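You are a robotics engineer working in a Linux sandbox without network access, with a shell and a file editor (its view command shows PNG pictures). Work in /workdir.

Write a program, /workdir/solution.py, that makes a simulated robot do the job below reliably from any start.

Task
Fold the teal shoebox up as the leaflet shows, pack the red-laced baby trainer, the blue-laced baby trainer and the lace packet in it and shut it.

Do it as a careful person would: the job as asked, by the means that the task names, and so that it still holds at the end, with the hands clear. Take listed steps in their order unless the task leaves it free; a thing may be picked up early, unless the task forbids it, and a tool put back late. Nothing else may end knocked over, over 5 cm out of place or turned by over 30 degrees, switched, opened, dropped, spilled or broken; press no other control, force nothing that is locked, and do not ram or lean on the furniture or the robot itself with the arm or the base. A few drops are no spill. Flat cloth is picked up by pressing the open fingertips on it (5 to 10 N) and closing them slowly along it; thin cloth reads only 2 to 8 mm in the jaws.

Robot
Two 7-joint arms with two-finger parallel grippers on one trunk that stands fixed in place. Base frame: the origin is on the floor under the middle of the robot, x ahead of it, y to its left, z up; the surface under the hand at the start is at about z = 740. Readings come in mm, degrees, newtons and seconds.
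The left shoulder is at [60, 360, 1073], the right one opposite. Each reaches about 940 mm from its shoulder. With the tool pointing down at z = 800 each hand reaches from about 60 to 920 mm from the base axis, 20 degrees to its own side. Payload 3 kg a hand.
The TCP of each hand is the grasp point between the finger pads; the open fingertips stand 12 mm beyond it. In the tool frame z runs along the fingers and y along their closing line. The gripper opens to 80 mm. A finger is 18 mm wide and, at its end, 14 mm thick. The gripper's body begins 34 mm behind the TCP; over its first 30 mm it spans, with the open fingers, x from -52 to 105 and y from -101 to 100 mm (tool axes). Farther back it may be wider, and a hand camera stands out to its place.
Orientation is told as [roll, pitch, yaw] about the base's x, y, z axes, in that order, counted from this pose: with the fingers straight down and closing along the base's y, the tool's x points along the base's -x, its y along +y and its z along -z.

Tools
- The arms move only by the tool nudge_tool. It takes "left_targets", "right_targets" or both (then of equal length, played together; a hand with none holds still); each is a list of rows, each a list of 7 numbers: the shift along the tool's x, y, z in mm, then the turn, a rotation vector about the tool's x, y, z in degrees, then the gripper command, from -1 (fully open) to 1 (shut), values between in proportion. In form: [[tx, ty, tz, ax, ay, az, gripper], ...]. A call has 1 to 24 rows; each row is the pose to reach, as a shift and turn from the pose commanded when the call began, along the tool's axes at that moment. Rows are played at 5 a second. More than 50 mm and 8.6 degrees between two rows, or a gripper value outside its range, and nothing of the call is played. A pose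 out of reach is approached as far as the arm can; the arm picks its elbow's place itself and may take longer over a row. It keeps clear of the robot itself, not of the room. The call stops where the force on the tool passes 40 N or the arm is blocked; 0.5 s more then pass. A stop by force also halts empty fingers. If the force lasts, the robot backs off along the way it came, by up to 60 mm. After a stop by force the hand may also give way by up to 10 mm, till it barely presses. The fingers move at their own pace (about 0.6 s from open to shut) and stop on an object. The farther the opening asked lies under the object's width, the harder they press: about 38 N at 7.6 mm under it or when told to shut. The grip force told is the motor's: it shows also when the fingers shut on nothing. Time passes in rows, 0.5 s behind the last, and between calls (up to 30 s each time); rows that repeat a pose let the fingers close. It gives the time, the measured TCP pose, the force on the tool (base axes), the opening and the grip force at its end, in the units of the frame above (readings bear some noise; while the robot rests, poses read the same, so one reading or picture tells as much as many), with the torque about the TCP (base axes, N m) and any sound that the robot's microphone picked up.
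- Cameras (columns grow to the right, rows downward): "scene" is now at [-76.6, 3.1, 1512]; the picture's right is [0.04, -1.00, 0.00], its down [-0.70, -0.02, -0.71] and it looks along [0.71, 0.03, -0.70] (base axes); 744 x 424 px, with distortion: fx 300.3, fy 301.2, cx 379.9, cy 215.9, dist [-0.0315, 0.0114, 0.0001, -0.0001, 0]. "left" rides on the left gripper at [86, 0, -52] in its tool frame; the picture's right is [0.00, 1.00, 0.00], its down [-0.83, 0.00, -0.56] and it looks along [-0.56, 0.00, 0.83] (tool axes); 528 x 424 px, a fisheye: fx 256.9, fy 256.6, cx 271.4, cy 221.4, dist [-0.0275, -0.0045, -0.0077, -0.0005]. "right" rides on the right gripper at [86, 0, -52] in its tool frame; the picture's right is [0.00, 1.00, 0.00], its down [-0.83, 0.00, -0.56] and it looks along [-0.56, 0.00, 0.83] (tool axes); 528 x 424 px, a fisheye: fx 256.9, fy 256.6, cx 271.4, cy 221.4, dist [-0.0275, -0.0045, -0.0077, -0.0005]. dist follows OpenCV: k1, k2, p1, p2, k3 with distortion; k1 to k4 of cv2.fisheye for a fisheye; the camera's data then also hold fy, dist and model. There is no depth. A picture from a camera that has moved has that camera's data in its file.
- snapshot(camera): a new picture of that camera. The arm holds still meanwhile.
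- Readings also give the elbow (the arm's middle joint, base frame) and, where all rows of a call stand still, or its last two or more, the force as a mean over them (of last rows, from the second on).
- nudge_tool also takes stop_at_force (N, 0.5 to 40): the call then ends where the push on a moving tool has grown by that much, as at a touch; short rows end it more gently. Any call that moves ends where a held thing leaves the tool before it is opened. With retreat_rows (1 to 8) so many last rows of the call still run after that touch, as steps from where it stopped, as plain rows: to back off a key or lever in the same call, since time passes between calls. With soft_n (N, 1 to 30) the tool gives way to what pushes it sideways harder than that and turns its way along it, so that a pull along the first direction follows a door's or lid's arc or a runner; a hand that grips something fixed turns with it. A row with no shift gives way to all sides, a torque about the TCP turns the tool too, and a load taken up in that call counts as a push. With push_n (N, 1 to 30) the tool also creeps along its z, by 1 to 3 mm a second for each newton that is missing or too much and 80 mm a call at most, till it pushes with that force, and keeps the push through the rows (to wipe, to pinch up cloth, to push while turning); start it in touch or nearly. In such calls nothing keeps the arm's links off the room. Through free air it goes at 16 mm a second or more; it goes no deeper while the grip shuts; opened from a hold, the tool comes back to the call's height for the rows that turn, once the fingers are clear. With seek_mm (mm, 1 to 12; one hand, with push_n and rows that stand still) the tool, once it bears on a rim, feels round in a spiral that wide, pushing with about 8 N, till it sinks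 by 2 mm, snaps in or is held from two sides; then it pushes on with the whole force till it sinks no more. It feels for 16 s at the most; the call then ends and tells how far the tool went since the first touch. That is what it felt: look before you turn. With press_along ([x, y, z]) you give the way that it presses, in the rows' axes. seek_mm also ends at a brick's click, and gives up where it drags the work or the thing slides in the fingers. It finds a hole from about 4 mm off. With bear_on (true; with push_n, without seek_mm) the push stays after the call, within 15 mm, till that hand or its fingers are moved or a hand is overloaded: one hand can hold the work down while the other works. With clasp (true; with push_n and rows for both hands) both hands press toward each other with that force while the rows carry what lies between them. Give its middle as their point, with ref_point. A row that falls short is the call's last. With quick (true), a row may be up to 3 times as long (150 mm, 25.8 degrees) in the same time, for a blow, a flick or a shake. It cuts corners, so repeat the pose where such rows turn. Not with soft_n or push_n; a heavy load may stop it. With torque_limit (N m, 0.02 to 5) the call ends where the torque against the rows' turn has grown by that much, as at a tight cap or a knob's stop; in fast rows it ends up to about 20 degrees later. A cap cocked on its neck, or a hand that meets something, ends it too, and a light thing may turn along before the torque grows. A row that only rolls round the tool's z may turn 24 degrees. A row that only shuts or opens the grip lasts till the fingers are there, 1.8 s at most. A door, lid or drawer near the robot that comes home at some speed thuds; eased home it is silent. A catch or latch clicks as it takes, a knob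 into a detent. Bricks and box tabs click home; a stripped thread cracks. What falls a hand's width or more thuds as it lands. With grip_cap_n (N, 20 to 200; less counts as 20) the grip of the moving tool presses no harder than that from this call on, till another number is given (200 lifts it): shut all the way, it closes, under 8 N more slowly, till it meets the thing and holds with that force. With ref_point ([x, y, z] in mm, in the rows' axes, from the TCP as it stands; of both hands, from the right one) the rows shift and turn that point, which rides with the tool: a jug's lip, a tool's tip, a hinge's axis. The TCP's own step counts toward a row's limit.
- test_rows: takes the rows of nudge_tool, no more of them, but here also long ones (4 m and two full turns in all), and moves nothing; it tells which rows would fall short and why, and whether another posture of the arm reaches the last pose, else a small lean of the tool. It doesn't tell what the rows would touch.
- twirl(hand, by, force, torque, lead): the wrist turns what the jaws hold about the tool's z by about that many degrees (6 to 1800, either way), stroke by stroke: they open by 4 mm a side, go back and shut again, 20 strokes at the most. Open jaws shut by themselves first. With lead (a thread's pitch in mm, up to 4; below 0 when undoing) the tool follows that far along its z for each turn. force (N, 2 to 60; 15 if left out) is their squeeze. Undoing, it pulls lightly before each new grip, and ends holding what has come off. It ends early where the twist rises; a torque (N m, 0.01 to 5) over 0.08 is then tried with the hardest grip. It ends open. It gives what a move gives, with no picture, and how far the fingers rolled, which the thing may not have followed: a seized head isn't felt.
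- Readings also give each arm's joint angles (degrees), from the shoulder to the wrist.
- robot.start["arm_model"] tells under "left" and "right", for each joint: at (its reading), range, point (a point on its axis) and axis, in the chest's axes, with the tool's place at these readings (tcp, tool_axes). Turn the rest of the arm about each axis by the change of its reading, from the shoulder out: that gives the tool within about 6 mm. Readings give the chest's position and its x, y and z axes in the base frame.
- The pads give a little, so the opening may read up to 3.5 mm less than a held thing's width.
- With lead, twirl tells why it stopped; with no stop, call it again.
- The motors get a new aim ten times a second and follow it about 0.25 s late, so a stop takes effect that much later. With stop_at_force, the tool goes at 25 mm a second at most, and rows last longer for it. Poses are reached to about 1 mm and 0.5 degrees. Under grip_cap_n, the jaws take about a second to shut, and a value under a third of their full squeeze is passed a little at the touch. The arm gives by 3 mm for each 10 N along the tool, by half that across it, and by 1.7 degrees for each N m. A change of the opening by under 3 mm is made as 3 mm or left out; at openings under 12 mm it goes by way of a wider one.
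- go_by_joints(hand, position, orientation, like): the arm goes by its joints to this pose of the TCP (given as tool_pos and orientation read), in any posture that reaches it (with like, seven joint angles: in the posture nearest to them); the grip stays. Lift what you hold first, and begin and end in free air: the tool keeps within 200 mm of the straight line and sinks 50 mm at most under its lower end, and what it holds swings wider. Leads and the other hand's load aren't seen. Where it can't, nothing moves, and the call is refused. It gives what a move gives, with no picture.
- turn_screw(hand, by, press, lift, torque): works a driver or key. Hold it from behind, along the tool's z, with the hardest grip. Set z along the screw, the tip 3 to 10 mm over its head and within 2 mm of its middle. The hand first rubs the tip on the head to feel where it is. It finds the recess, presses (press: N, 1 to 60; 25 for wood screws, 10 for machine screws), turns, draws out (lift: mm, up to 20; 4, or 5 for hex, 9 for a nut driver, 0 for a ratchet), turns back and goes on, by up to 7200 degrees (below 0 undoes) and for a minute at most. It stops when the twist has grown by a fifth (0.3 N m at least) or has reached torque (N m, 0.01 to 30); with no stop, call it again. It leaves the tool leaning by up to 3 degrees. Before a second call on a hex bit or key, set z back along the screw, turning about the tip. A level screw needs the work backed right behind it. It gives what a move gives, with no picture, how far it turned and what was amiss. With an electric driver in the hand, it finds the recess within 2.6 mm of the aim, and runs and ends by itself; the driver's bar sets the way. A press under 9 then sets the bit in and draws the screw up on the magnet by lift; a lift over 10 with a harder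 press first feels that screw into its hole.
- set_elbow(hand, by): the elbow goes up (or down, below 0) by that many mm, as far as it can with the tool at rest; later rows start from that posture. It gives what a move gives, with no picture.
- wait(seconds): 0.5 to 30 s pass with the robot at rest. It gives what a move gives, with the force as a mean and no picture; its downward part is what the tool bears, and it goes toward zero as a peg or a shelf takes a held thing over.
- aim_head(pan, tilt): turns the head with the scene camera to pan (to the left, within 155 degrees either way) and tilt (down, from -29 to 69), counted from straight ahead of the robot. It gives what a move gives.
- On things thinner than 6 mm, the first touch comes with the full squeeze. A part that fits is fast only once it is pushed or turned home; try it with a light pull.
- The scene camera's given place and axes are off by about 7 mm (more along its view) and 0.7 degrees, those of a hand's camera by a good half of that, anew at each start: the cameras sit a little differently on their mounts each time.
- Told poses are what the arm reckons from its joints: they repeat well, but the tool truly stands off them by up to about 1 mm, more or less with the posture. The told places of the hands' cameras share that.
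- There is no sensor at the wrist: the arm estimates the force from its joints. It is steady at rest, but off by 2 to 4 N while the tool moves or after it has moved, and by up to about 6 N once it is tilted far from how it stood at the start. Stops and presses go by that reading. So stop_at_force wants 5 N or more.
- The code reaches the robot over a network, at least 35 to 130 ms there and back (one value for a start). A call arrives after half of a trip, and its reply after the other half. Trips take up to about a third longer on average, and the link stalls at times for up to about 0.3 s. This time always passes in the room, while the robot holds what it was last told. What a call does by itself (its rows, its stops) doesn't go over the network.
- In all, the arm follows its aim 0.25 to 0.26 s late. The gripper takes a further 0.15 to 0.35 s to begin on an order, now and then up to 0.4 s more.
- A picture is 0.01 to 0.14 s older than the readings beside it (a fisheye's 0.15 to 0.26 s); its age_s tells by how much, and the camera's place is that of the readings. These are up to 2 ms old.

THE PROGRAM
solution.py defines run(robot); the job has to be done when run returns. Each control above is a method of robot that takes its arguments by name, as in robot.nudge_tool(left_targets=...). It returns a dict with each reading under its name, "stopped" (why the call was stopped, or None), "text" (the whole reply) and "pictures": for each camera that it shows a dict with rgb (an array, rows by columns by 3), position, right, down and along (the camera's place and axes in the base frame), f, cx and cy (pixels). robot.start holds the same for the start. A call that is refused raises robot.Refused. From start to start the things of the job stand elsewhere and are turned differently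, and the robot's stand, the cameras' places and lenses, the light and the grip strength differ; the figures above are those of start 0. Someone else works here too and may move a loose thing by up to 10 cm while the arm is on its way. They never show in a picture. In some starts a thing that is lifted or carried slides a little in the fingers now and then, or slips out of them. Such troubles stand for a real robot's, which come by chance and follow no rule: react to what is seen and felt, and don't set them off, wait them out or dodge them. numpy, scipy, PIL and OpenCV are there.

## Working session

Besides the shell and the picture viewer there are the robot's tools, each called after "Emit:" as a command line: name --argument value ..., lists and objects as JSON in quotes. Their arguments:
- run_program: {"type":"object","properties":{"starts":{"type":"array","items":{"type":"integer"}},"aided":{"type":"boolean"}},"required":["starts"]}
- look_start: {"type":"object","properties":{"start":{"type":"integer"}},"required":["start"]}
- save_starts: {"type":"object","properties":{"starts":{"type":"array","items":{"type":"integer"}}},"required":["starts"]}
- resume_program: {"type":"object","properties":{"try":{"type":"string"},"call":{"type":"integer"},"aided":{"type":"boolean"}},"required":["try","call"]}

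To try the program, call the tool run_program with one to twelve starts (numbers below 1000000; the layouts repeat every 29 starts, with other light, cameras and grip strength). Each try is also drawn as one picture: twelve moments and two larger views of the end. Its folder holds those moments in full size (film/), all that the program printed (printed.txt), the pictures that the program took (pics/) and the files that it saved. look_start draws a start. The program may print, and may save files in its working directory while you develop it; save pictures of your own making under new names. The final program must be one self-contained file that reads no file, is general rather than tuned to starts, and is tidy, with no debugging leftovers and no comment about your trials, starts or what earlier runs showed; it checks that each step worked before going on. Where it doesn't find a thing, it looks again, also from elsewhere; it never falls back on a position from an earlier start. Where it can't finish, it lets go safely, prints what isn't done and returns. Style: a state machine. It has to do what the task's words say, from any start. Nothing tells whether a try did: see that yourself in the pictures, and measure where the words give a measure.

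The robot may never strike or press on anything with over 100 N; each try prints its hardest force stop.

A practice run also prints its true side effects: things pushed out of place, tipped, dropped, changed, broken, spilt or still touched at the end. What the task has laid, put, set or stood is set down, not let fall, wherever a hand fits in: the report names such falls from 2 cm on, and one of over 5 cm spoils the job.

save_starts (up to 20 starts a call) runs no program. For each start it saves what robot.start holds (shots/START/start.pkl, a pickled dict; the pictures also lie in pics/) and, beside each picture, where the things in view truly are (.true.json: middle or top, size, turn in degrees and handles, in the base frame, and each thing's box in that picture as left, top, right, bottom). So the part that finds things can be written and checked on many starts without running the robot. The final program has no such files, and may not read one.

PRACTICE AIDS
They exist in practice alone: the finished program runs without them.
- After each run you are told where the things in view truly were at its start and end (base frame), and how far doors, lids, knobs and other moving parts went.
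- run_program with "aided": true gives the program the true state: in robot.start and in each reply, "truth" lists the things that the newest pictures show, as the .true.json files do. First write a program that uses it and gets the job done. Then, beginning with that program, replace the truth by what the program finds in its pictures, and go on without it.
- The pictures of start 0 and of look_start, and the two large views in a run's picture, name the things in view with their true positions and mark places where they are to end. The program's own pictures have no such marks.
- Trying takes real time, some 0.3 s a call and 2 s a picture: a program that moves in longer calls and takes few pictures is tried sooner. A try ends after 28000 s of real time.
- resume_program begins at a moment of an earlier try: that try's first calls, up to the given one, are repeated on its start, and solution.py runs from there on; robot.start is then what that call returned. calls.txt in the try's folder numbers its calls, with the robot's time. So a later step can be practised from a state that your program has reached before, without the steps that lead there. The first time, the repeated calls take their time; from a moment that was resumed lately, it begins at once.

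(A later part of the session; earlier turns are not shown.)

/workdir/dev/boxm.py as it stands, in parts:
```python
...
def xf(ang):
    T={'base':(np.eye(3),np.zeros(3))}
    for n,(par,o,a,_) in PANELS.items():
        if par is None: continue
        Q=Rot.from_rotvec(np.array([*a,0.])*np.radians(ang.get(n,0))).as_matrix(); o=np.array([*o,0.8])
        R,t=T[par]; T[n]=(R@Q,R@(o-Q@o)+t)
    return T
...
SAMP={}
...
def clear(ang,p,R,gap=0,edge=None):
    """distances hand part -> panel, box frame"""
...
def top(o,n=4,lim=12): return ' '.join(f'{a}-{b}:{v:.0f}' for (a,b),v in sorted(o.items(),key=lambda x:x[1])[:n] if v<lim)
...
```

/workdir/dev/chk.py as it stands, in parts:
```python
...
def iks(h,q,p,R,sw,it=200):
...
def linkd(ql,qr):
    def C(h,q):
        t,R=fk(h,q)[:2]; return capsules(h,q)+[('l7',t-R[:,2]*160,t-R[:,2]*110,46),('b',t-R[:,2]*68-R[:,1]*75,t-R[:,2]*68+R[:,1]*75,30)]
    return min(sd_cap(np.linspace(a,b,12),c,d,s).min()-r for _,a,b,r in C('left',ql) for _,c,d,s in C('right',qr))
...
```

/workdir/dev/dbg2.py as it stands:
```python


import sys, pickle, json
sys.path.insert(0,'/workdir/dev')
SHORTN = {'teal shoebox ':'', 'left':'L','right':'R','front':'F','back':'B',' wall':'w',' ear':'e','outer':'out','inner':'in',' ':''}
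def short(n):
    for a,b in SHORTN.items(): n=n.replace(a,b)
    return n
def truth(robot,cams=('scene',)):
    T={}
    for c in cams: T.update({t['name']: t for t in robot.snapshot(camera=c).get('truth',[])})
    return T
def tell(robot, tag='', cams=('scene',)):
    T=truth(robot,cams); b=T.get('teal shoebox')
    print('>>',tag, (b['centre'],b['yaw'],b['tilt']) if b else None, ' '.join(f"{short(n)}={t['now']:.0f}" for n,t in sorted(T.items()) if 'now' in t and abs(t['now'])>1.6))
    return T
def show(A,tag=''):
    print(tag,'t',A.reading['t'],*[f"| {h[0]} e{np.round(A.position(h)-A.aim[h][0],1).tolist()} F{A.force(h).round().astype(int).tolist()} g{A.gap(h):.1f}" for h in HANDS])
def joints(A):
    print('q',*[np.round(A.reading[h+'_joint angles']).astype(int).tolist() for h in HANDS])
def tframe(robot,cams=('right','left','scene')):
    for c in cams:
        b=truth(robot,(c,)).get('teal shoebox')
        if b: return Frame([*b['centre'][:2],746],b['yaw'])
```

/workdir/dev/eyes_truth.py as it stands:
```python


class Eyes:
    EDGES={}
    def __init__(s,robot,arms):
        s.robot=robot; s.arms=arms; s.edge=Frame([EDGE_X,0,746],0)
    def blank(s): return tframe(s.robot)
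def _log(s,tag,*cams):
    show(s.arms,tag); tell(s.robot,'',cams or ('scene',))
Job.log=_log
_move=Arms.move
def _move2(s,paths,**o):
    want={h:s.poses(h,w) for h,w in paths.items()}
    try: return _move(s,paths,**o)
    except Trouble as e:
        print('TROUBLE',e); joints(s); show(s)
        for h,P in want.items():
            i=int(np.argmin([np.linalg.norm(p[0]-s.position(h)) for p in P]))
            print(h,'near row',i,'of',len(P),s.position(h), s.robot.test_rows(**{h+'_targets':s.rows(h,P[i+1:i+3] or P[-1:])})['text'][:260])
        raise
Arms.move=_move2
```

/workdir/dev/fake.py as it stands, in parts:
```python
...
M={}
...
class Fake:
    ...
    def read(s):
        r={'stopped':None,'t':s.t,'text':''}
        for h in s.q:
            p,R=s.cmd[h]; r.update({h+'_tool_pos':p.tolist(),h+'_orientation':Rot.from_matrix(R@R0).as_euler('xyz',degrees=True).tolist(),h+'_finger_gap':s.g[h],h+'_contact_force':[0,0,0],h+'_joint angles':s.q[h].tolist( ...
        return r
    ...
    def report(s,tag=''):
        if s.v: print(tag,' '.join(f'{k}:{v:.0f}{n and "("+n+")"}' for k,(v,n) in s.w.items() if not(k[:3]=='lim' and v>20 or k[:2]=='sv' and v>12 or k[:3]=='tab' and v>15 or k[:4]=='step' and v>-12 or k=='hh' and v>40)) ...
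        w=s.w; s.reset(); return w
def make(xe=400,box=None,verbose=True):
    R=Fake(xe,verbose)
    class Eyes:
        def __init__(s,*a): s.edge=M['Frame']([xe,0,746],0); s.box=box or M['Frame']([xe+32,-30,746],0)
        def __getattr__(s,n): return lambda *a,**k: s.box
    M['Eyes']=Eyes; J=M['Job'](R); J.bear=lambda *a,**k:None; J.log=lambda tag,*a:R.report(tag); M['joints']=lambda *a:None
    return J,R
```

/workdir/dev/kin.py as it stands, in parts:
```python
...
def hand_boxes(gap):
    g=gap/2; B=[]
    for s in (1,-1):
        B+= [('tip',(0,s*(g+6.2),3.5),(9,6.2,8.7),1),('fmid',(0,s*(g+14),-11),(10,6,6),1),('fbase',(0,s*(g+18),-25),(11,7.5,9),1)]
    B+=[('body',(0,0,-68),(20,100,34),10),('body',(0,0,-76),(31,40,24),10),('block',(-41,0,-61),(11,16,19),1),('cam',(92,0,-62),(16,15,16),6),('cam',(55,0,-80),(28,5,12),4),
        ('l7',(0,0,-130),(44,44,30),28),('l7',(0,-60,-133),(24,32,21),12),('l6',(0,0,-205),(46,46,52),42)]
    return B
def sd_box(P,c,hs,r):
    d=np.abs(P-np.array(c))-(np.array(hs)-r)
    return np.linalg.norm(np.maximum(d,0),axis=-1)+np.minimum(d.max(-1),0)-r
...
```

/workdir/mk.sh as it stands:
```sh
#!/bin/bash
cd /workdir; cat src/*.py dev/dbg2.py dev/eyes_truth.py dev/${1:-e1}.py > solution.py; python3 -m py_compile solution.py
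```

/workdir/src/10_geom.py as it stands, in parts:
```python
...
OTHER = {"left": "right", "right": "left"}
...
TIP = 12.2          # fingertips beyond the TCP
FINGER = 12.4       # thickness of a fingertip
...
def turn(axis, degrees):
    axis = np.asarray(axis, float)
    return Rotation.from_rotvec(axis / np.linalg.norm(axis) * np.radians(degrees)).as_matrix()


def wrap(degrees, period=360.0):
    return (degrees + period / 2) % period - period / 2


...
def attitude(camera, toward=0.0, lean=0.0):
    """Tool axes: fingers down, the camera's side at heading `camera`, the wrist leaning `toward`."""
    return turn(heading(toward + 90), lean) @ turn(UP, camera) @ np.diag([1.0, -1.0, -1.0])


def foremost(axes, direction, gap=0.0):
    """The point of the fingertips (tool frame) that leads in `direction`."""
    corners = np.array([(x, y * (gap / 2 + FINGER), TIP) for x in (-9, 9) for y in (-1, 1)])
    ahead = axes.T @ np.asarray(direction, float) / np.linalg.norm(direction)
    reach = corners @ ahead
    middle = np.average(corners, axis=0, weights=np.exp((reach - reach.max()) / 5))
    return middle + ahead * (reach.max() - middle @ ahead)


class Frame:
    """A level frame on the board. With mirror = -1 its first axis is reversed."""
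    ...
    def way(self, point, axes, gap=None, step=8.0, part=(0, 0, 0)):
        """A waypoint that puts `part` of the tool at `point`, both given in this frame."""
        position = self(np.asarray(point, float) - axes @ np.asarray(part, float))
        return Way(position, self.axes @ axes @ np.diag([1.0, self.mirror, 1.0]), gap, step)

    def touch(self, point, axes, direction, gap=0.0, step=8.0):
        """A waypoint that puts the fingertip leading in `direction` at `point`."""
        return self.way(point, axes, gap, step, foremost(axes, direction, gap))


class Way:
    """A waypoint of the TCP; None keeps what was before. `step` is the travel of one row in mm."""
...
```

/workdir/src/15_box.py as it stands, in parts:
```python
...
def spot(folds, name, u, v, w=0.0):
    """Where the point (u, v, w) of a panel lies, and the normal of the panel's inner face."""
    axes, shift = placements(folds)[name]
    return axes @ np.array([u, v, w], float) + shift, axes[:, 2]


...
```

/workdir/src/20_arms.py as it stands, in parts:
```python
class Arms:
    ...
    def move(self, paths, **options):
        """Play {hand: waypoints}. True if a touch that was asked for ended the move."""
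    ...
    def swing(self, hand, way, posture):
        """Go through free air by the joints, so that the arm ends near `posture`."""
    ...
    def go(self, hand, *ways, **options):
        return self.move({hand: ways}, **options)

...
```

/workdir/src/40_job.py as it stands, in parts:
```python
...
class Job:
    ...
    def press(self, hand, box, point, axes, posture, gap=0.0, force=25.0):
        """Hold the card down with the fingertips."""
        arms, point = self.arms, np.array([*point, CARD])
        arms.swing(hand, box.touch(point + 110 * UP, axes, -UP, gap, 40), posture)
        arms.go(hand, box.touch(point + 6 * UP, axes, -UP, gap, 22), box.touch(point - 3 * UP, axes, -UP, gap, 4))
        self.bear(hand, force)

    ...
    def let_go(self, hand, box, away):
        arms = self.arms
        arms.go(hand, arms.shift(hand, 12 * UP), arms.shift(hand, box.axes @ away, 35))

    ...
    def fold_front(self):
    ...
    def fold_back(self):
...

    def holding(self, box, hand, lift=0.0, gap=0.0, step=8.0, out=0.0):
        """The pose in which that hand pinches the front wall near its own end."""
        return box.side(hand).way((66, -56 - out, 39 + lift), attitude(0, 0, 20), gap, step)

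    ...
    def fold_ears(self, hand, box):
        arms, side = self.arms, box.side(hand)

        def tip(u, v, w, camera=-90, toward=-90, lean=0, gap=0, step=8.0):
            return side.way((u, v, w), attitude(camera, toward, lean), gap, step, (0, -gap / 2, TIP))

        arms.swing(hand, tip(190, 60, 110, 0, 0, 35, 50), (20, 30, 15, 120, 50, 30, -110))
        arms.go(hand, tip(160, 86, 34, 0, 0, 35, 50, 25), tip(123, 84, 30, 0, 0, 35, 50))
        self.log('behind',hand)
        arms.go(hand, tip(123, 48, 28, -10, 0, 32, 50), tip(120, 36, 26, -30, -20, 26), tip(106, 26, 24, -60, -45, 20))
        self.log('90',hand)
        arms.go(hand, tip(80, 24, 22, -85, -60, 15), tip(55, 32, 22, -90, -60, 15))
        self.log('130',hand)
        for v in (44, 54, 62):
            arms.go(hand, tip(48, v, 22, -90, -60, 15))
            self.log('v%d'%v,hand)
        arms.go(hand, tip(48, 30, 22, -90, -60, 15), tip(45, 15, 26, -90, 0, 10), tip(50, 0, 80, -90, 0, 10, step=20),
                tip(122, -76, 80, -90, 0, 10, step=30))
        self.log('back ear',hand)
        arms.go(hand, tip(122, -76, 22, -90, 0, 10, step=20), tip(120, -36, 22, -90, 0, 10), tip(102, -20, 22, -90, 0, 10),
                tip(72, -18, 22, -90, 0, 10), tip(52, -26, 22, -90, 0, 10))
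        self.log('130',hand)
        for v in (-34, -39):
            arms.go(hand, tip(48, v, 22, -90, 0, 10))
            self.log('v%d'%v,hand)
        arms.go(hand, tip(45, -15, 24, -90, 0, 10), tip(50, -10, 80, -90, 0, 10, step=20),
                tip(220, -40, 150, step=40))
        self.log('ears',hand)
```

```bash
cd /workdir && python3 - <<'E'
s=open('src/10_geom.py').read()
s=s.replace('''def foremost(axes, direction, gap=0.0):
    """The point of the fingertips (tool frame) that leads in `direction`."""
    corners = np.array([(x, y * (gap / 2 + FINGER), TIP) for x in (-9, 9) for y in (-1, 1)])
''','''def foremost(axes, direction, gap=0.0, finger=0):
    """The point (tool frame) that leads in `direction`, of both fingertips or of one (finger = 1 or -1)."""
    faces = (finger * gap / 2 if finger else -gap / 2 - FINGER, (finger or 1) * (gap / 2 + FINGER))
    corners = np.array([(x, y, TIP) for x in (-9, 9) for y in faces])
''')
s=s.replace('''    def touch(self, point, axes, direction, gap=0.0, step=8.0):''','''    def touch(self, point, axes, direction, gap=0.0, step=8.0, finger=0):''').replace("foremost(axes, direction, gap))","foremost(axes, direction, gap, finger))")
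open('src/10_geom.py','w').write(s)
s=open('src/40_job.py').read()
s=s[:s.index('    def holding(self')]
s+='''    def holding(self, box, hand, lift=0.0, gap=0.0, step=8.0, out=0.0, roll=0.0):
        """The pose in which that hand pinches the front wall near its own end; `roll` tips the box over that end."""
        tip, pivot = turn((0, 1, 0), roll), np.array([85.5, 0, 0])
        point = pivot + tip @ (np.array([62, -56 - out, 39 + lift]) - pivot)
        return box.side(hand).way(point, tip @ attitude(0, 0, 18), gap, step)

    def pinch_front(self, hand, box, posture=(25, 20, 0, 135, 55, 25, -105)):
        arms = self.arms
        arms.swing(hand, self.holding(box, hand, 90, 44, 40, 5), posture)
        arms.go(hand, self.holding(box, hand, 25, 44, 25, 5), self.holding(box, hand, 0, 44, 10, 4),
                self.holding(box, hand, 0, 14, 2, 1), self.holding(box, hand))
        arms.go(hand, Way(), Way())

    def leave_front(self, hand, box):
        self.arms.go(hand, self.holding(box, hand, 0, 30), self.holding(box, hand, 0, 30, 8, 3),
                     self.holding(box, hand, 40, 30, 15, 5), box.side(hand).way((200, -60, 150), attitude(0), 30, 40))

    def turn_box(self):
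        arms, edge = self.arms, self.eyes.edge
        box = self.eyes.blank()
        arms.go("left", box.way((60, 330, 200), attitude(110), step=45))
        self.pinch_front("right", box, (30, 30, 0, 120, 15, 48, -160))
        self.log('pinched')
        goal = Frame(edge((105, 60, 0)), edge.yaw - 90)
        arms.go("right", *(self.holding(Frame(box.origin + (goal.origin - box.origin) * min(1, 2 * share),
                                              box.yaw + wrap(goal.yaw - box.yaw) * share), "right", step=14)
                           for share in np.linspace(0, 1, 13)[1:]))
        self.leave_front("right", goal)
        return goal

    def fold_ears(self, hand, box):
        arms, side, holder = self.arms, box.side(hand), OTHER[hand]

        def tip(u, v, w, camera=-90, toward=-90, lean=0, gap=0, step=8.0):
            return side.way((u, v, w), attitude(camera, toward, lean), gap, step, (0, -gap / 2, TIP))

        arms.swing(hand, tip(190, 60, 110, 0, 0, 32, 64), (10, 15, 0, 135, 62, 42, -125))
        self.press(holder, box.side(holder), (182, 0), attitude(0), (10, 20, 15, 125, 0, 35, -75), gap=60)
        arms.go(hand, tip(160, 88, 38, 0, 0, 32, 64, 25), tip(122, 86, 32, 0, 0, 32, 64))
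        self.log('behind',hand)
        arms.go(hand, tip(122, 55, 30, 0, 0, 32, 50), tip(122, 38, 28, -25, 0, 27), tip(108, 28, 24, -60, 0, 20))
        self.log('90',hand)
        arms.go(hand, tip(82, 26, 22, -85, -45, 10), tip(58, 34, 21, -90, -90, 16))
        self.log('130',hand)
        for v in (44, 52, 58):
            arms.go(hand, tip(50, v, 21, -90, -90, 18))
            self.log('v%d'%v,hand)
        arms.go(hand, tip(48, 30, 22, -90, -90, 16), tip(42, 10, 26), tip(45, -5, 80, step=20),
                tip(122, -78, 80, step=30))
        self.log('back ear',hand)
        arms.go(hand, tip(122, -78, 22, step=20), tip(122, -40, 22), tip(104, -24, 21), tip(76, -22, 21), tip(54, -30, 21))
        self.log('130',hand)
        for v in (-38, -45, -50):
            arms.go(hand, tip(48, v, 21))
            self.log('v%d'%v,hand)
        arms.go(hand, tip(42, -15, 24), tip(45, -10, 80, step=20), tip(220, -40, 150, step=40))
        self.let_go(holder, box.side(holder), (40, -30, 130))
        self.log('ears',hand)

    def roll_side(self, hand, box):
        arms, side, holder = self.arms, box.side(hand), OTHER[hand]

        def lower(u, w, step=8.0):
            return side.way((u, 0, w), attitude(-90, 0, 35), 80, step, (0, -40, TIP))

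        def upper(u, w, step=8.0):
            return side.way((u, 0, w), attitude(-90, 0, 25), 48, step, (0, 24 + FINGER, TIP))

        def over(outer, inner, lean, gap, reach=38, step=8.0):
            point, normal = spot({"Rout": outer, "Rtop": inner / 2, "Rin": inner / 2}, "Rin", 147.7 + reach, 0)
            return side.touch(point, attitude(-90, 0, lean), normal, gap, step, 1)

        arms.swing(hand, lower(270, 130), (10, 20, 0, 135, 62, 42, -40))
        self.pinch_front(holder, box)
        arms.go(holder, self.holding(box, holder, roll=10, step=2))
        self.log('rolled')
        arms.go(hand, lower(228, 50, 25), lower(222, 23), lower(190, 23))
        arms.move({holder: [self.holding(box, holder, step=1)], hand: [lower(184, 27, 1.5)]})
        self.log('hooked',hand)
        arms.go(hand, lower(172, 48), lower(155, 66), lower(120, 88))
        self.log('55,35',hand)
        arms.go(hand, lower(79, 90), lower(52, 78))
        self.log('90,70',hand)
        arms.go(hand, lower(79, 92, 15), lower(120, 92, 15), lower(160, 92, 15), lower(185, 125, 20),
                upper(185, 130, 25), upper(175, 75, 20))
        self.log('between',hand)
        arms.go(hand, upper(135, 82), over(60, 38, 25, 48), over(75, 50, 25, 48), over(90, 70, 25, 48))
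        self.log('90,70',hand)
        arms.go(hand, over(91, 90, 25, 48), over(91, 110, 22, 46))
        self.log('90,110',hand)
        arms.go(hand, over(90, 125, 17, 40, step=3), over(90, 140, 12, 32, step=3))
        self.log('90,140',hand)
        arms.go(hand, side.way((78, 0, 36), attitude(-90, 0, 4), 18, 2), Way())
        self.log('18',hand)
        arms.go(hand, side.way((83, 0, 35), attitude(-90), 0, 2), Way(), Way())
        self.log('shut',hand); print(arms.reading['text'][-200:])
        arms.go(hand, Way(gap=24), Way(), side.way((83, 0, 85), attitude(-90), 24, 15),
                side.way((220, -40, 160), attitude(-60), step=40))
        self.leave_front(holder, box)
        self.log('side',hand)
'''
open('src/40_job.py','w').write(s)
E
cat > /tmp/t2.py <<'E'
exec(open('/workdir/dev/fake.py').read())
import builtins
M['print']=lambda *a:None
for xe in (388,):
    J,R=make(xe,verbose=False); J.fold_front(); J.fold_back(); R.report(); R.v=True
    J.log=lambda tag,*a:R.report(tag) if tag in('pinched','ears','side','90','back ear','hooked','between') else None
    box=J.turn_box(); R.report('turned')
    R.box=box; R.ang={'front':81,'back':72,'lid':6,'tuck':9}; R.skip=('ront','be','fe','in','out','top')
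    J.fold_ears('left',box); J.fold_ears('right',box)
    R.ang.update({k:85 for k in('Lfe','Rfe','Lbe','Rbe')})
    J.roll_side('right',box); J.roll_side('left',box)
E
python3 /tmp/t2.py
```

```text
   like right [30, 30, 0, 120, 15, 48, -160] -> [31, 17, -1, 125, 12, 54, -158] 0
pinched stepl:-14 link:209 l0[9,-9,-1,150,0,39,-62] r-0[31,29,0,124,14,44,-160]
turned stepr:-14 link:163 l0[9,-9,-1,150,0,39,-62] r0[54,-1,-24,150,-1,31,-59]
   like right [10, 20, 15, 125, 0, 35, -75] -> [16, 11, 12, 139, -5, 30, -58] 0
90 tabboxl:-1(block-Lwing) link:174 l-2[28,25,-5,134,60,24,-63] r3[20,29,7,136,-12,16,-52]
back ear liml:18(q4) tabboxl:-11(cam-front) link:53 l-7[85,8,-54,156,20,20,13] r3[20,29,7,136,-12,16,-52]
ears stepl:-23 liml:19(q4) tabboxl:10(body-front) link:57 l16[74,-17,-67,154,-28,36,32] r1[12,3,14,147,-1,30,-63]
   like left [10, 20, 15, 125, 0, 35, -75] -> [5, 5, 10, 147, -2, 27, -73] 0
90 tabboxr:-1(block-Rwing) link:163 l2[9,25,5,144,-10,11,-67] r-2[39,30,-4,126,59,22,-49]
back ear tabboxr:-11(cam-front) link:51 l2[9,25,5,144,-10,11,-67] r-12[87,18,-43,143,28,26,20]
ears stepr:-16 tabboxr:10(body-front) link:52 liml:20(q4) l-1[0,-3,11,154,1,28,-80] r3[90,-4,-64,148,-6,33,31]
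   like right [10, 20, 0, 135, 62, 42, -40] -> [14, 2, 2, 145, 60, 40, -35] 0
   like left [25, 20, 0, 135, 55, 25, -105] -> [32, 3, 1, 151, 44, 22, -98] 0
hooked link:135 tabboxl:9(body-Lbe) l2[28,20,7,144,66,13,-120] r3[19,22,9,135,79,28,-47]
between link:28 hh:20(l7-body) l2[28,20,7,144,66,13,-120] r2[19,18,6,140,63,24,-34]
side link:-17 hh:16(body-body) stepl:-17 liml:15(q4) tabboxl:9(body-Lbe) l2[28,-8,-13,159,-4,29,-72] r1[57,-2,-30,148,-1,33,-2]
   like left [10, 20, 0, 135, 62, 42, -40] -> [5, 1, -7, 146, 51, 48, -42] 0
   like right [25, 20, 0, 135, 55, 25, -105] -> [42, 12, 2, 140, 39, 20, -81] 0
hooked link:163 tabboxr:9(body-Rbe) l0[10,18,2,141,72,36,-54] r5[36,27,11,135,51,10,-95]
between link:52 hh:20(body-l7) l-0[9,14,-1,144,58,30,-44] r5[36,27,11,135,51,10,-95]
side liml:18(q4) link:-11 hh:16(body-body) stepr:-12 tabboxr:9(body-Rbe) l5[45,-9,-35,156,-10,32,-12] r0[47,-1,-17,150,-1,31,-59]
```

```bash
cd /workdir && cat > /tmp/t5.py <<'E'
exec(open('/workdir/dev/fake.py').read())
globals().update({k:M[k] for k in ('attitude','Frame','Way','UP','OTHER')})
for xe in (388,447):
 box=Frame([xe+105,60,746],-90)
 for hand in ('right','left'):
  for lean in (18,28):
    H=box.side(OTHER[hand]).way((62,-56,39),attitude(0,0,lean)); W=box.side(hand).way((83,0,35),attitude(-90)); W2=box.side(hand).way((73,0,62),attitude(-90,0,25))
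    def ps(h,w,seed,sws): 
        q0=ik(h,seed,w.position,w.axes,60)[0]; return [iks(h,q0,w.position,w.axes,s) for s in sws]
    sw=(-15,0,15,30,45)
    A=ps(OTHER[hand],H,[25,20,0,135,55,25,-105],sw); B=ps(hand,W,[10,20,0,135,0,35,0],sw)
    print(xe,hand,lean,'holder q5,q6',[(round(q[4]),round(q[5])) for q in A],'worker',[(round(q[4]),round(q[5])) for q in B])
    print('   ',' | '.join(' '.join(f"{linkd(*((a,b) if hand=='right' else (b,a))):.0f}" for b in B) for a in A))
E
python3 /tmp/t5.py
```

```text
388 right 18 holder q5,q6 [(82, 29), (70, 16), (30, 3), (297, 12), (281, 25)] worker [(32, 28), (0, 24), (-33, 28), (-54, 38), (-68, 49)]
    -23 18 31 31 31 | -26 16 31 31 31 | 0 31 31 31 31 | 31 31 31 31 31 | 31 31 31 31 31
388 right 28 holder q5,q6 [(93, 37), (86, 24), (75, 10), (20, -3), (282, 14)] worker [(32, 28), (0, 24), (-33, 28), (-54, 38), (-68, 49)]
    23 42 42 42 42 | 23 42 42 42 42 | 18 42 42 42 42 | 36 42 42 42 42 | 42 42 42 42 42
388 left 18 holder q5,q6 [(77, 26), (61, 14), (4, 4), (-60, 14), (-77, 26)] worker [(40, 23), (0, 17), (-40, 23), (-61, 34), (-74, 46)]
    -47 -3 31 31 31 | -33 6 31 31 31 | 31 31 31 31 31 | 31 31 31 31 31 | 31 31 31 31 31
388 left 28 holder q5,q6 [(94, 32), (86, 19), (73, 7), (25, -7), (-238, -24)] worker [(40, 23), (0, 17), (-40, 23), (-61, 34), (-74, 46)]
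    -19 34 42 42 42 | -19 34 42 42 42 | -19 33 42 42 42 | 33 33 33 33 33 | 0 42 42 42 42
447 right 18 holder q5,q6 [(74, 31), (57, 19), (15, 9), (-48, 15), (-69, 27)] worker [(28, 33), (0, 29), (-28, 33), (-49, 41), (-64, 51)]
    -25 10 31 31 31 | -25 10 31 31 31 | 17 31 31 31 31 | 31 31 31 31 31 | 31 31 31 31 31
447 right 28 holder q5,q6 [(86, 38), (75, 25), (57, 13), (-10, 4), (-423, 16)] worker [(28, 33), (0, 29), (-28, 33), (-49, 41), (-64, 51)]
    19 42 42 42 42 | 16 42 42 42 42 | 12 42 42 42 42 | 42 42 42 42 42 | 42 42 42 42 42
447 left 18 holder q5,q6 [(69, 29), (50, 18), (4, 10), (-47, 17), (-68, 28)] worker [(34, 27), (0, 23), (-34, 27), (-55, 37), (-69, 48)]
    -41 -5 31 31 31 | -21 8 31 31 31 | 31 31 31 31 31 | 31 31 31 31 31 | 31 31 31 31 31
447 left 28 holder q5,q6 [(86, 34), (75, 22), (54, 10), (-26, 4), (-66, 16)] worker [(34, 27), (0, 23), (-34, 27), (-55, 37), (-69, 48)]
    -15 28 42 42 42 | -15 27 42 42 42 | -6 32 42 42 42 | 42 42 42 42 42 | 42 42 42 42 42
```

```bash
cd /workdir && python3 - <<'E'
s=open('src/40_job.py').read()
s=s.replace("tip @ attitude(0, 0, 18)","tip @ attitude(0, 0, 26)")
s=s.replace("posture=(25, 20, 0, 135, 55, 25, -105)","posture=(35, 10, -8, 143, 62, 30, -100)")
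s=s.replace("(10, 20, 0, 135, 62, 42, -40)","(-10, 10, 25, 143, 52, 36, -42)")
s=s.replace("tip(82, 26, 22, -85, -45, 10), tip(58, 34, 21, -90, -90, 16)","tip(82, 26, 22, -85, -45, 8), tip(58, 34, 21, -90, -90, 8)")
s=s.replace("tip(50, v, 21, -90, -90, 18)","tip(50, v, 21, -90, -90, 8)").replace("tip(48, 30, 22, -90, -90, 16)","tip(48, 30, 22, -90, -90, 8)")
open('src/40_job.py','w').write(s)
E
cat > dev/e1.py <<'E'


EDGE_X=396
def run(robot):
    J=Job(robot)
    J.turn_box(); J.log('turned')
    J.fold_ears('left',J.eyes.blank())
E
./mk.sh
```

```text
(no output)
```

Emit:
resume_program --try "026_start8" --call 88 --aided true

```text
start 8: the program crashed; ended at 193 s after 23 calls; force stops 1, the hardest at 46 N; side effects: baby box left dust is still touched; baby box left back ear is still touched; baby box right inner is still touched; picture: runs/027_start8/film.png
truly, at the start (base frame, mm): teal shoebox middle [541.0, 43.0, 747.0], turned -90.0 degrees; red-laced baby trainer middle [655.0, 284.0, 766.0], turned -127.0 degrees; teal shoebox inside top [545.0, 43.0, 748.0], turned -90.0 degrees; blue-laced baby trainer middle [715.0, -229.0, 766.0], turned -158.0 degrees; lace packet middle [492.0, -322.0, 755.0], turned -6.0 degrees; teal shoebox left wall top middle [540.0, 188.0, 747.0], turned to -0.0 degrees (shut 90.0, open 0.0); teal shoebox left outer wall middle [540.0, 157.0, 747.0], turned to 0.0 degrees (shut 90.0, open 0.0); teal shoebox left inner wall middle [540.0, 219.0, 747.0], turned to -0.0 degrees (shut 90.0, open 0.0); teal shoebox left back ear middle [623.0, 151.0, 747.0], turned to 0.0 degrees (shut 90.0, open 0.0); teal shoebox left front ear middle [457.0, 151.0, 747.0], turned to -0.0 degrees (shut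 90.0, open 0.0); teal shoebox right inner wall middle [542.0, -133.0, 747.0], turned to -0.0 degrees (shut 90.0, open 0.0); teal shoebox right wall top middle [541.0, -102.0, 747.0], turned to -0.0 degrees (shut 90.0, open 0.0); teal shoebox back wall middle [625.0, 43.0, 747.0], turned to -0.0 degrees (shut 90.0, open 0.0); packing kit board middle [616.0, 43.0, 743.0], turned -90.0 degrees; teal shoebox left lid wing middle [710.0, 143.0, 747.0], turned to 0.0 degrees (shut 90.0, open 0.0); teal shoebox right outer wall middle [541.0, -71.0, 747.0], turned to 0.0 degrees (shut 90.0, open 0.0)
truly, at the end (base frame, mm): teal shoebox middle [488.0, 53.0, 747.0], turned -88.0 degrees; teal shoebox inside top [492.0, 53.0, 748.0], turned -88.0 degrees; blue-laced baby trainer middle [715.0, -229.0, 766.0], turned -158.0 degrees; lace packet middle [492.0, -322.0, 755.0], turned -6.0 degrees; teal shoebox right inner wall middle [495.0, -123.0, 747.0], turned to 0.3 degrees (shut 90.0, open 0.0); teal shoebox left back ear middle [539.0, 163.0, 774.0], turned to 7.0 degrees (shut 90.0, open 0.0); teal shoebox right wall top middle [494.0, -92.0, 747.0], turned to 0.3 degrees (shut 90.0, open 0.0); teal shoebox right outer wall middle [493.0, -61.0, 747.0], turned to -0.8 degrees (shut 90.0, open 0.0); teal shoebox left wall top middle [482.0, 198.0, 747.0], turned to -0.0 degrees (shut 90.0, open 0.0); teal shoebox left outer wall middle [484.0, 167.0, 747.0], turned to 0.2 degrees (shut 90.0, open 0.0); teal shoebox left inner wall middle [481.0, 228.0, 747.0], turned to 0.0 degrees (shut 90.0, open 0.0); teal shoebox left lid wing middle [558.0, 154.0, 859.0], turned to -13.5 degrees (shut 90.0, open 0.0); teal shoebox right back ear middle [551.0, -53.0, 774.0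], turned to -1.0 degrees (shut 90.0, open 0.0); teal shoebox right front ear middle [430.0, -57.0, 774.0], turned to -5.0 degrees (shut 90.0, open 0.0); teal shoebox left front ear middle [421.0, 158.0, 773.0], turned to -5.0 degrees (shut 90.0, open 0.0); teal shoebox back wall middle [547.0, 55.0, 776.0], turned to 84.8 degrees (shut 90.0, open 0.0)
truly, parts that move: teal shoebox left wall top turns from 90 (shut) to 0 (open) degrees: -0 at the start, -0 to -0 on the way, -0 at the end; teal shoebox left outer wall turns from 90 (shut) to 0 (open) degrees: 0 at the start, -1.6 to 0.2 on the way, 0.2 at the end; teal shoebox left inner wall turns from 90 (shut) to 0 (open) degrees: -0 at the start, -0 to -0 on the way, 0 at the end; teal shoebox left back ear turns from 90 (shut) to 0 (open) degrees: 0 at the start, -9.4 to 7 on the way, 7 at the end; teal shoebox left front ear turns from 90 (shut) to 0 (open) degrees: -0 at the start, -16.6 to -0 on the way, -5 at the end; teal shoebox right inner wall turns from 90 (shut) to 0 (open) degrees: -0 at the start, -0 to 4 on the way, 0.3 at the end; teal shoebox right wall top turns from 90 (shut) to 0 (open) degrees: -0 at the start, -0.2 to 4 on the way, 0.3 at the end; teal shoebox back wall turns from 90 (shut) to 0 (open) degrees: -0 at the start, -0 to 148.3 on the way, 84.8 at the end
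pinched t 169.7 | l e[0.9, -0.6, 0.2] F[-1, 1, -1] g0.0 | r e[-0.2, 0.3, 0.4] F[0, -2, 0] g1.9
>>  ([429.0, -30.0, 747.0], 0.0, 0) Bw=69 Fw=90 LFe=-5 lid=5 RFe=-5
turned t 176.3 | l e[0.9, -0.6, 0.2] F[-2, 1, -1] g0.0 | r e[-0.1, 1.6, 0.1] F[1, -2, -1] g29.8
>>  ([501.0, 61.0, 747.0], -90.0, 0) LFe=-5 RFe=-5
behind t 191.1 | l e[-0.5, -0.5, -0.5] F[-1, 1, 1] g63.7 | r e[0.1, 0.2, 8.7] F[-6, -4, 23] g59.5
>>  ([501.0, 61.0, 747.0], -90.0, 0) LFe=-5 RFe=-5
TROUBLE the arm was stopped: stopped in row 8 (right hand): the force on the tool passed its limit at 46 N (the readings are from after the stop); the commanded pose is now the measured one
q [13, 26, 3, 133, 68, 29, -126] [23, 29, 5, 134, -7, 17, -56]
 t 193.2 | l e[0.0, 0.0, 0.0] F[-2, 2, 1] g1.3 | r e[0.0, 0.0, 0.0] F[2, -2, 2] g59.8
left near row 2 of 15 [535.4 191.6 786.1] every row is in reach
Traceback (most recent call last):
  File "solution.py", line 540, in run
    J.fold_ears('left',J.eyes.blank())
    ~~~~~~~~~~~^^^^^^^^^^^^^^^^^^^^^^^
  File "solution.py", line 429, in fold_ears
    arms.go(hand, tip(122, 55, 30, 0, 0, 32, 50), tip(122, 38, 28, -25, 0, 27), tip(108, 28, 24, -60, 0, 20))
    ~~~~~~~^^^^^^^^^^^^^^^^^^^^^^^^^^^^^^^^^^^^^^^^^^^^^^^^^^^^^^^^^^^^^^^^^^^^^^^^^^^^^^^^^^^^^^^^^^^^^^^^^^
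  File "solution.py", line 239, in go
    return self.move({hand: ways}, **options)
           ~~~~~~~~~^^^^^^^^^^^^^^^^^^^^^^^^^
  File "solution.py", line 526, in _move2
    try: return _move(s,paths,**o)
                ~~~~~^^^^^^^^^^^^^
  File "solution.py", line 218, in move
    raise Trouble(f"the arm was stopped: {self.reading['stopped']}")
<run_path>.Trouble: the arm was stopped: stopped in row 8 (right hand): the force on the tool passed its limit at 46 N (the readings are from after the stop); the commanded pose is now the measured one
```

```bash
cd /workdir; ls runs/027_start8/film runs/027_start8/pics | tr '\n' ' '; tail -12 runs/027_start8/calls.txt | tr '\n' ';'
```

```text
runs/027_start8/film: 00_73s.png 01_82s.png 02_95s.png 03_102s.png 04_115s.png 05_122s.png 06_136s.png 07_147s.png 08_169s.png 09_170s.png 10_186s.png 11_193s.png  runs/027_start8/pics: 114_right.json 114_right.png 121_scene.json 121_scene.png 124_scene.json 124_scene.png 125_right.json 125_right.png 136_left.json 136_left.png 100 179.7 s go_by_joints;101 180.9 s nudge_tool;102 182.9 s go_by_joints;103 184.2 s nudge_tool;104 186.4 s nudge_tool;105 187.2 s nudge_tool;106 187.9 s nudge_tool;107 188.7 s nudge_tool;108 191.1 s nudge_tool;109 191.2 s snapshot;110 193.2 s nudge_tool;111 193.3 s test_rows;
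```

View /workdir/runs/027_start8/film.png

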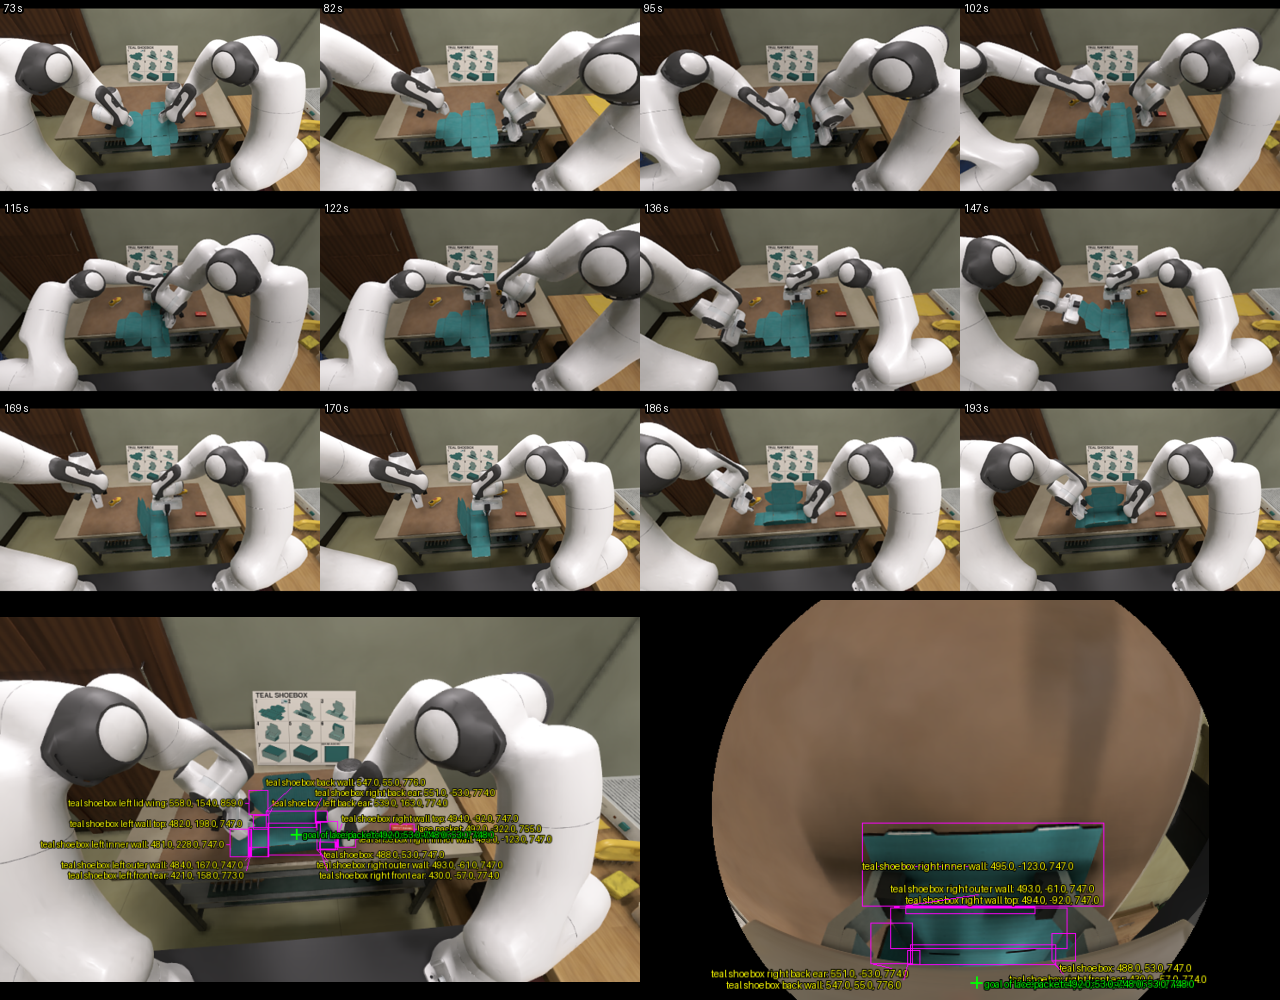

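```bash
cd /workdir; cat > /tmp/t6.py <<'E'
exec(open('/workdir/dev/fake.py').read())
globals().update({k:M[k] for k in ('attitude','Frame','Way','UP','OTHER','TIP')})
F=Frame([0,0,0],0)
def tip(u, v, w, camera=-90, toward=-90, lean=0, gap=0): 
    return F.way((u, v, w), attitude(camera, toward, lean), gap, 8, (0, -gap / 2, TIP))
def ear(ang,w):
    for e in range(0,181,3):
        a=dict(ang,Rbe=e); T=xf(a); X=(SAMP['Rbe']@T['Rbe'][0].T+T['Rbe'][1]-w.position)@w.axes
        yield e,min(sd_box(X,*b[1:]).min() for b in hand_boxes(w.gap)[3:6])
for p,bs in (((122,86,32,0,0,32,64),(66,78)),((122,55,30,0,0,32,64),(72,86)),((116,36,28,-10,0,32,60),(72,86)),((106,26,26,-40,0,28,50),(72,84)),((92,24,24,-70,0,18,50),(72,82)),((74,24,22,-85,0,8,50),(66,78)),((56,32,21,-90,-90,5,50),(62,74)),((48,44,21,-90,-90,6,50),(60,72)),((48,54,21,-90,-90,6,50),(58,70))):
    w=tip(*p); out=[]
    for b in bs:
        ang={'front':81,'back':b,'lid':6,'tuck':9}
        hit=[e for e,d in ear(ang,w) if d<0.8]; e=max(hit)+3 if hit else 0
        o=clear(dict(ang,Rbe=e),w.position,w.axes,round(w.gap/10)*10); o={k:v for k,v in o.items() if k!=('finger','Rbe')}
        out.append(f'b{b} e{e} {top(o,3,10)}')
    print(p,' | '.join(out))
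E
python3 /tmp/t6.py
```

```text
(122, 86, 32, 0, 0, 32, 64) b66 e0 body-Rwing:10 | b78 e0 block-Rwing:1 body-Rwing:6
(122, 55, 30, 0, 0, 32, 64) b72 e24  | b86 e9 body-Rwing:7
(116, 36, 28, -10, 0, 32, 60) b72 e48  | b86 e39 
(106, 26, 26, -40, 0, 28, 50) b72 e63  | b84 e60 body-Rwing:9 block-Rwing:9
(92, 24, 24, -70, 0, 18, 50) b72 e81 block-Rwing:9 | b82 e78 block-Rwing:-4 block-lid:-3 l7-Rwing:6
(74, 24, 22, -85, 0, 8, 50) b66 e111  | b78 e111 block-lid:-5 block-Rwing:4
(56, 32, 21, -90, -90, 5, 50) b62 e141  | b74 e144 block-lid:-3
(48, 44, 21, -90, -90, 6, 50) b60 e162 block-lid:7 | b72 e165 block-lid:-9 finger-back:9
(48, 54, 21, -90, -90, 6, 50) b58 e174 block-lid:1 finger-back:5 | b70 e180 block-lid:-12 finger-back:1 body-lid:8
```

```bash
cd /workdir && python3 - <<'E'
s=open('src/40_job.py').read()
a=s.index("        arms.swing(hand, tip(190, 60, 110"); b=s.index("        self.log('back ear',hand)")
s=s[:a]+'''        arms.swing(hand, tip(190, 88, 110, 0, 0, 33, 80), (-5, 15, 12, 135, 58, 40, -125))
        self.press(holder, box.side(holder), (184, 0), attitude(0, 0, 6), (0, 20, 25, 128, -10, 30, -65), gap=60)
        arms.go(hand, tip(160, 88, 38, 0, 0, 33, 80, 25), tip(123, 86, 33, 0, 0, 33, 80))
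        self.log('behind',hand)
        arms.go(hand, tip(123, 55, 31, 0, 0, 33, 80), tip(116, 36, 29, -10, 0, 33, 60), tip(106, 25, 26, -40, 0, 28, 50))
        self.log('63',hand)
        arms.go(hand, tip(92, 22, 24, -70, 0, 18, 50), tip(74, 23, 22, -85, 0, 8, 50), tip(56, 32, 21, -90, -90, 5, 50))
        self.log('141',hand)
        for v in (42, 49, 55):
            arms.go(hand, tip(49, v, 21, -90, -90, 6, 50))
            self.log('v%d'%v,hand)
        arms.go(hand, tip(46, 30, 22, -90, -90, 6, 50), tip(42, 10, 26, gap=50), tip(45, -5, 80, gap=50, step=20),
                tip(122, -78, 80, step=30))
'''+s[b:]
open('src/40_job.py','w').write(s)
E
cat > dev/e1.py <<'E'


EDGE_X=396
def run(robot):
    J=Job(robot)
    J.fold_ears('left',J.eyes.blank())
E
./mk.sh; sed -n 95,100p runs/027_start8/calls.txt
```

```text
95 169.8 s snapshot
96 172.8 s nudge_tool
97 176.3 s nudge_tool
98 176.4 s snapshot
99 176.5 s snapshot
100 179.7 s go_by_joints
```

Emit:
resume_program --try "027_start8" --call 97 --aided true

```text
start 8: the program ran to its end; ended at 218 s after 34 calls; force stops 0; side effects: none; picture: runs/028_start8/film.png
truly, at the start (base frame, mm): teal shoebox middle [541.0, 43.0, 747.0], turned -90.0 degrees; red-laced baby trainer middle [655.0, 284.0, 766.0], turned -127.0 degrees; teal shoebox inside top [545.0, 43.0, 748.0], turned -90.0 degrees; blue-laced baby trainer middle [715.0, -229.0, 766.0], turned -158.0 degrees; lace packet middle [492.0, -322.0, 755.0], turned -6.0 degrees; teal shoebox left wall top middle [540.0, 188.0, 747.0], turned to -0.0 degrees (shut 90.0, open 0.0); teal shoebox left outer wall middle [540.0, 157.0, 747.0], turned to 0.0 degrees (shut 90.0, open 0.0); teal shoebox left inner wall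 middle [540.0, 219.0, 747.0], turned to -0.0 degrees (shut 90.0, open 0.0); teal shoebox left back ear middle [623.0, 151.0, 747.0], turned to 0.0 degrees (shut 90.0, open 0.0); teal shoebox left front ear middle [457.0, 151.0, 747.0], turned to -0.0 degrees (shut 90.0, open 0.0); teal shoebox right inner wall middle [542.0, -133.0, 747.0], turned to -0.0 degrees (shut 90.0, open 0.0); teal shoebox right wall top middle [541.0, -102.0, 747.0], turned to -0.0 degrees (shut 90.0, open 0.0); teal shoebox back wall middle [625.0, 43.0, 747.0], turned to -0.0 degrees (shut 90.0, open 0.0); packing kit board middle [616.0, 43.0, 743.0], turned -90.0 degrees; teal shoebox left lid wing middle [710.0, 143.0, 747.0], turned to 0.0 degrees (shut 90.0, open 0.0); teal shoebox right outer wall middle [541.0, -71.0, 747.0], turned to 0.0 degrees (shut 90.0, open 0.0)
truly, at the end (base frame, mm): teal shoebox middle [524.0, 55.0, 747.0], turned -97.0 degrees; red-laced baby trainer middle [655.0, 284.0, 766.0], turned -127.0 degrees; teal shoebox inside top [528.0, 54.0, 748.0], turned -97.0 degrees; blue-laced baby trainer middle [715.0, -229.0, 766.0], turned -158.0 degrees; lace packet middle [492.0, -322.0, 755.0], turned -6.0 degrees; teal shoebox right inner wall middle [504.0, -120.0, 747.0], turned to 0.1 degrees (shut 90.0, open 0.0); teal shoebox right wall top middle [507.0, -90.0, 747.0], turned to -0.1 degrees (shut 90.0, open 0.0); teal shoebox right front ear middle [450.0, -45.0, 773.0], turned to -5.1 degrees (shut 90.0, open 0.0); teal shoebox right outer wall middle [511.0, -59.0, 747.0], turned to -0.0 degrees (shut 90.0, open 0.0); teal shoebox left front ear middle [478.0, 169.0, 774.0], turned to 3.3 degrees (shut 90.0, open 0.0); teal shoebox left inner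 wall middle [544.0, 229.0, 748.0], turned to 1.2 degrees (shut 90.0, open 0.0); teal shoebox right back ear middle [582.0, -61.0, 769.0], turned to -0.3 degrees (shut 90.0, open 0.0); teal shoebox right lid wing middle [627.0, -57.0, 844.0], turned to 0.0 degrees (shut 90.0, open 0.0); teal shoebox left wall top middle [540.0, 199.0, 747.0], turned to 1.1 degrees (shut 90.0, open 0.0); teal shoebox left outer wall middle [537.0, 168.0, 747.0], turned to 0.0 degrees (shut 90.0, open 0.0); teal shoebox left back ear middle [584.0, 131.0, 783.0], turned to 90.9 degrees (shut 90.0, open 0.0)
truly, parts that move: teal shoebox left wall top turns from 90 (shut) to 0 (open) degrees: -0 at the start, -0 to 1.3 on the way, 1.1 at the end; teal shoebox left outer wall turns from 90 (shut) to 0 (open) degrees: 0 at the start, -1.8 to 0.1 on the way, 0 at the end; teal shoebox left inner wall turns from 90 (shut) to 0 (open) degrees: -0 at the start, -0 to 1.3 on the way, 1.2 at the end; teal shoebox left back ear turns from 90 (shut) to 0 (open) degrees: 0 at the start, -1.1 to 171.8 on the way, 90.9 at the end; teal shoebox left front ear turns from 90 (shut) to 0 (open) degrees: -0 at the start, -5.3 to 3.3 on the way, 3.3 at the end; teal shoebox right inner wall turns from 90 (shut) to 0 (open) degrees: -0 at the start, -0 to 0.2 on the way, 0.1 at the end; teal shoebox right wall top turns from 90 (shut) to 0 (open) degrees: -0 at the start, -0.2 to -0 on the way, -0.1 at the end; teal shoebox back wall turns from 90 (shut) to 0 (open) degrees: -0 at the start, -0 to 88.6 on the way, 55.7 at the end
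behind t 191.5 | l e[-0.3, 0.1, -0.3] F[-1, 1, 2] g80.0 | r e[0.3, 0.8, 10.1] F[-3, -3, 22] g59.8
>>  ([501.0, 61.0, 747.0], -90.0, 0) Bw=68 LFe=-5 RFe=-5
63 t 194.6 | l e[-0.0, 0.3, -0.1] F[-3, 1, 1] g50.2 | r e[0.4, 0.8, 10.1] F[-3, -3, 22] g59.8
>>  ([501.0, 61.0, 747.0], -90.0, 0) LBe=59 LFe=-5 RFe=-5
141 t 197.8 | l e[-0.0, 0.3, -0.5] F[-2, 2, 0] g50.2 | r e[0.5, 0.8, 10.1] F[-3, -1, 22] g59.8
>>  ([501.0, 61.0, 747.0], -90.0, 0) Bw=67 Fw=81 LBe=143 lid=5 RFe=-5
v42 t 199.1 | l e[-0.0, 0.3, -0.3] F[-2, 0, 0] g50.2 | r e[0.5, 0.8, 10.1] F[-3, -1, 22] g59.8
>>  ([501.0, 61.0, 747.0], -90.0, 0) Bw=60 Fw=81 LBe=158 lid=5 RFe=-5
v49 t 199.9 | l e[-0.4, 0.7, 0.2] F[-2, 1, 0] g50.2 | r e[0.6, 0.8, 10.1] F[-3, -1, 22] g59.8
>>  ([501.0, 61.0, 747.0], -90.0, 0) Bw=59 Fw=81 LBe=166 lid=5 RFe=-5
v55 t 200.8 | l e[-0.2, -0.2, 0.2] F[-2, 1, 0] g50.2 | r e[0.6, 0.8, 10.1] F[-3, -1, 22] g59.8
>>  ([501.0, 61.0, 747.0], -90.0, 0) Bw=55 Fw=81 LBe=172 lid=5 RFe=-5
back ear t 205.4 | l e[0.7, -0.5, 0.0] F[0, 2, 1] g0.0 | r e[0.7, 0.8, 10.1] F[-2, -1, 22] g59.8
>>  ([501.0, 61.0, 747.0], -90.0, 0) Fw=81 LBe=91 LFe=-5 RFe=-5
130 t 209.9 | l e[0.8, -0.7, -0.1] F[-3, 3, 0] g0.0 | r e[3.1, -2.7, 9.8] F[1, -8, 22] g59.8
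>>  ([523.0, 53.0, 747.0], -96.0, 0) Fw=117 LBe=91 LFe=2 RFe=-5
v-38 t 210.9 | l e[1.0, -0.2, -0.5] F[-2, 1, -2] g0.0 | r e[3.1, -2.7, 9.8] F[1, -8, 22] g59.8
>>  ([523.0, 53.0, 747.0], -96.0, 0) Bw=56 Fw=98 LBe=91 LFe=3 RFe=-5
v-45 t 211.8 | l e[0.8, -0.8, -0.2] F[-1, 1, -1] g0.0 | r e[3.1, -2.6, 9.8] F[1, -8, 22] g59.8
>>  ([523.0, 53.0, 747.0], -96.0, 0) Bw=56 Fw=89 LBe=91 LFe=3 RFe=-5
v-50 t 212.8 | l e[1.2, -0.8, -0.2] F[-1, 1, -1] g0.0 | r e[3.1, -2.6, 9.8] F[1, -8, 22] g59.8
>>  ([523.0, 53.0, 747.0], -96.0, 0) Bw=56 Fw=84 LBe=91 LFe=3 RFe=-5
ears t 217.8 | l e[1.3, -0.2, -0.7] F[-2, 3, -2] g0.0 | r e[-0.5, -1.1, 0.2] F[2, 0, -1] g59.8
>>  ([524.0, 55.0, 747.0], -97.0, 0) LBe=91 LFe=3 RFe=-5
```

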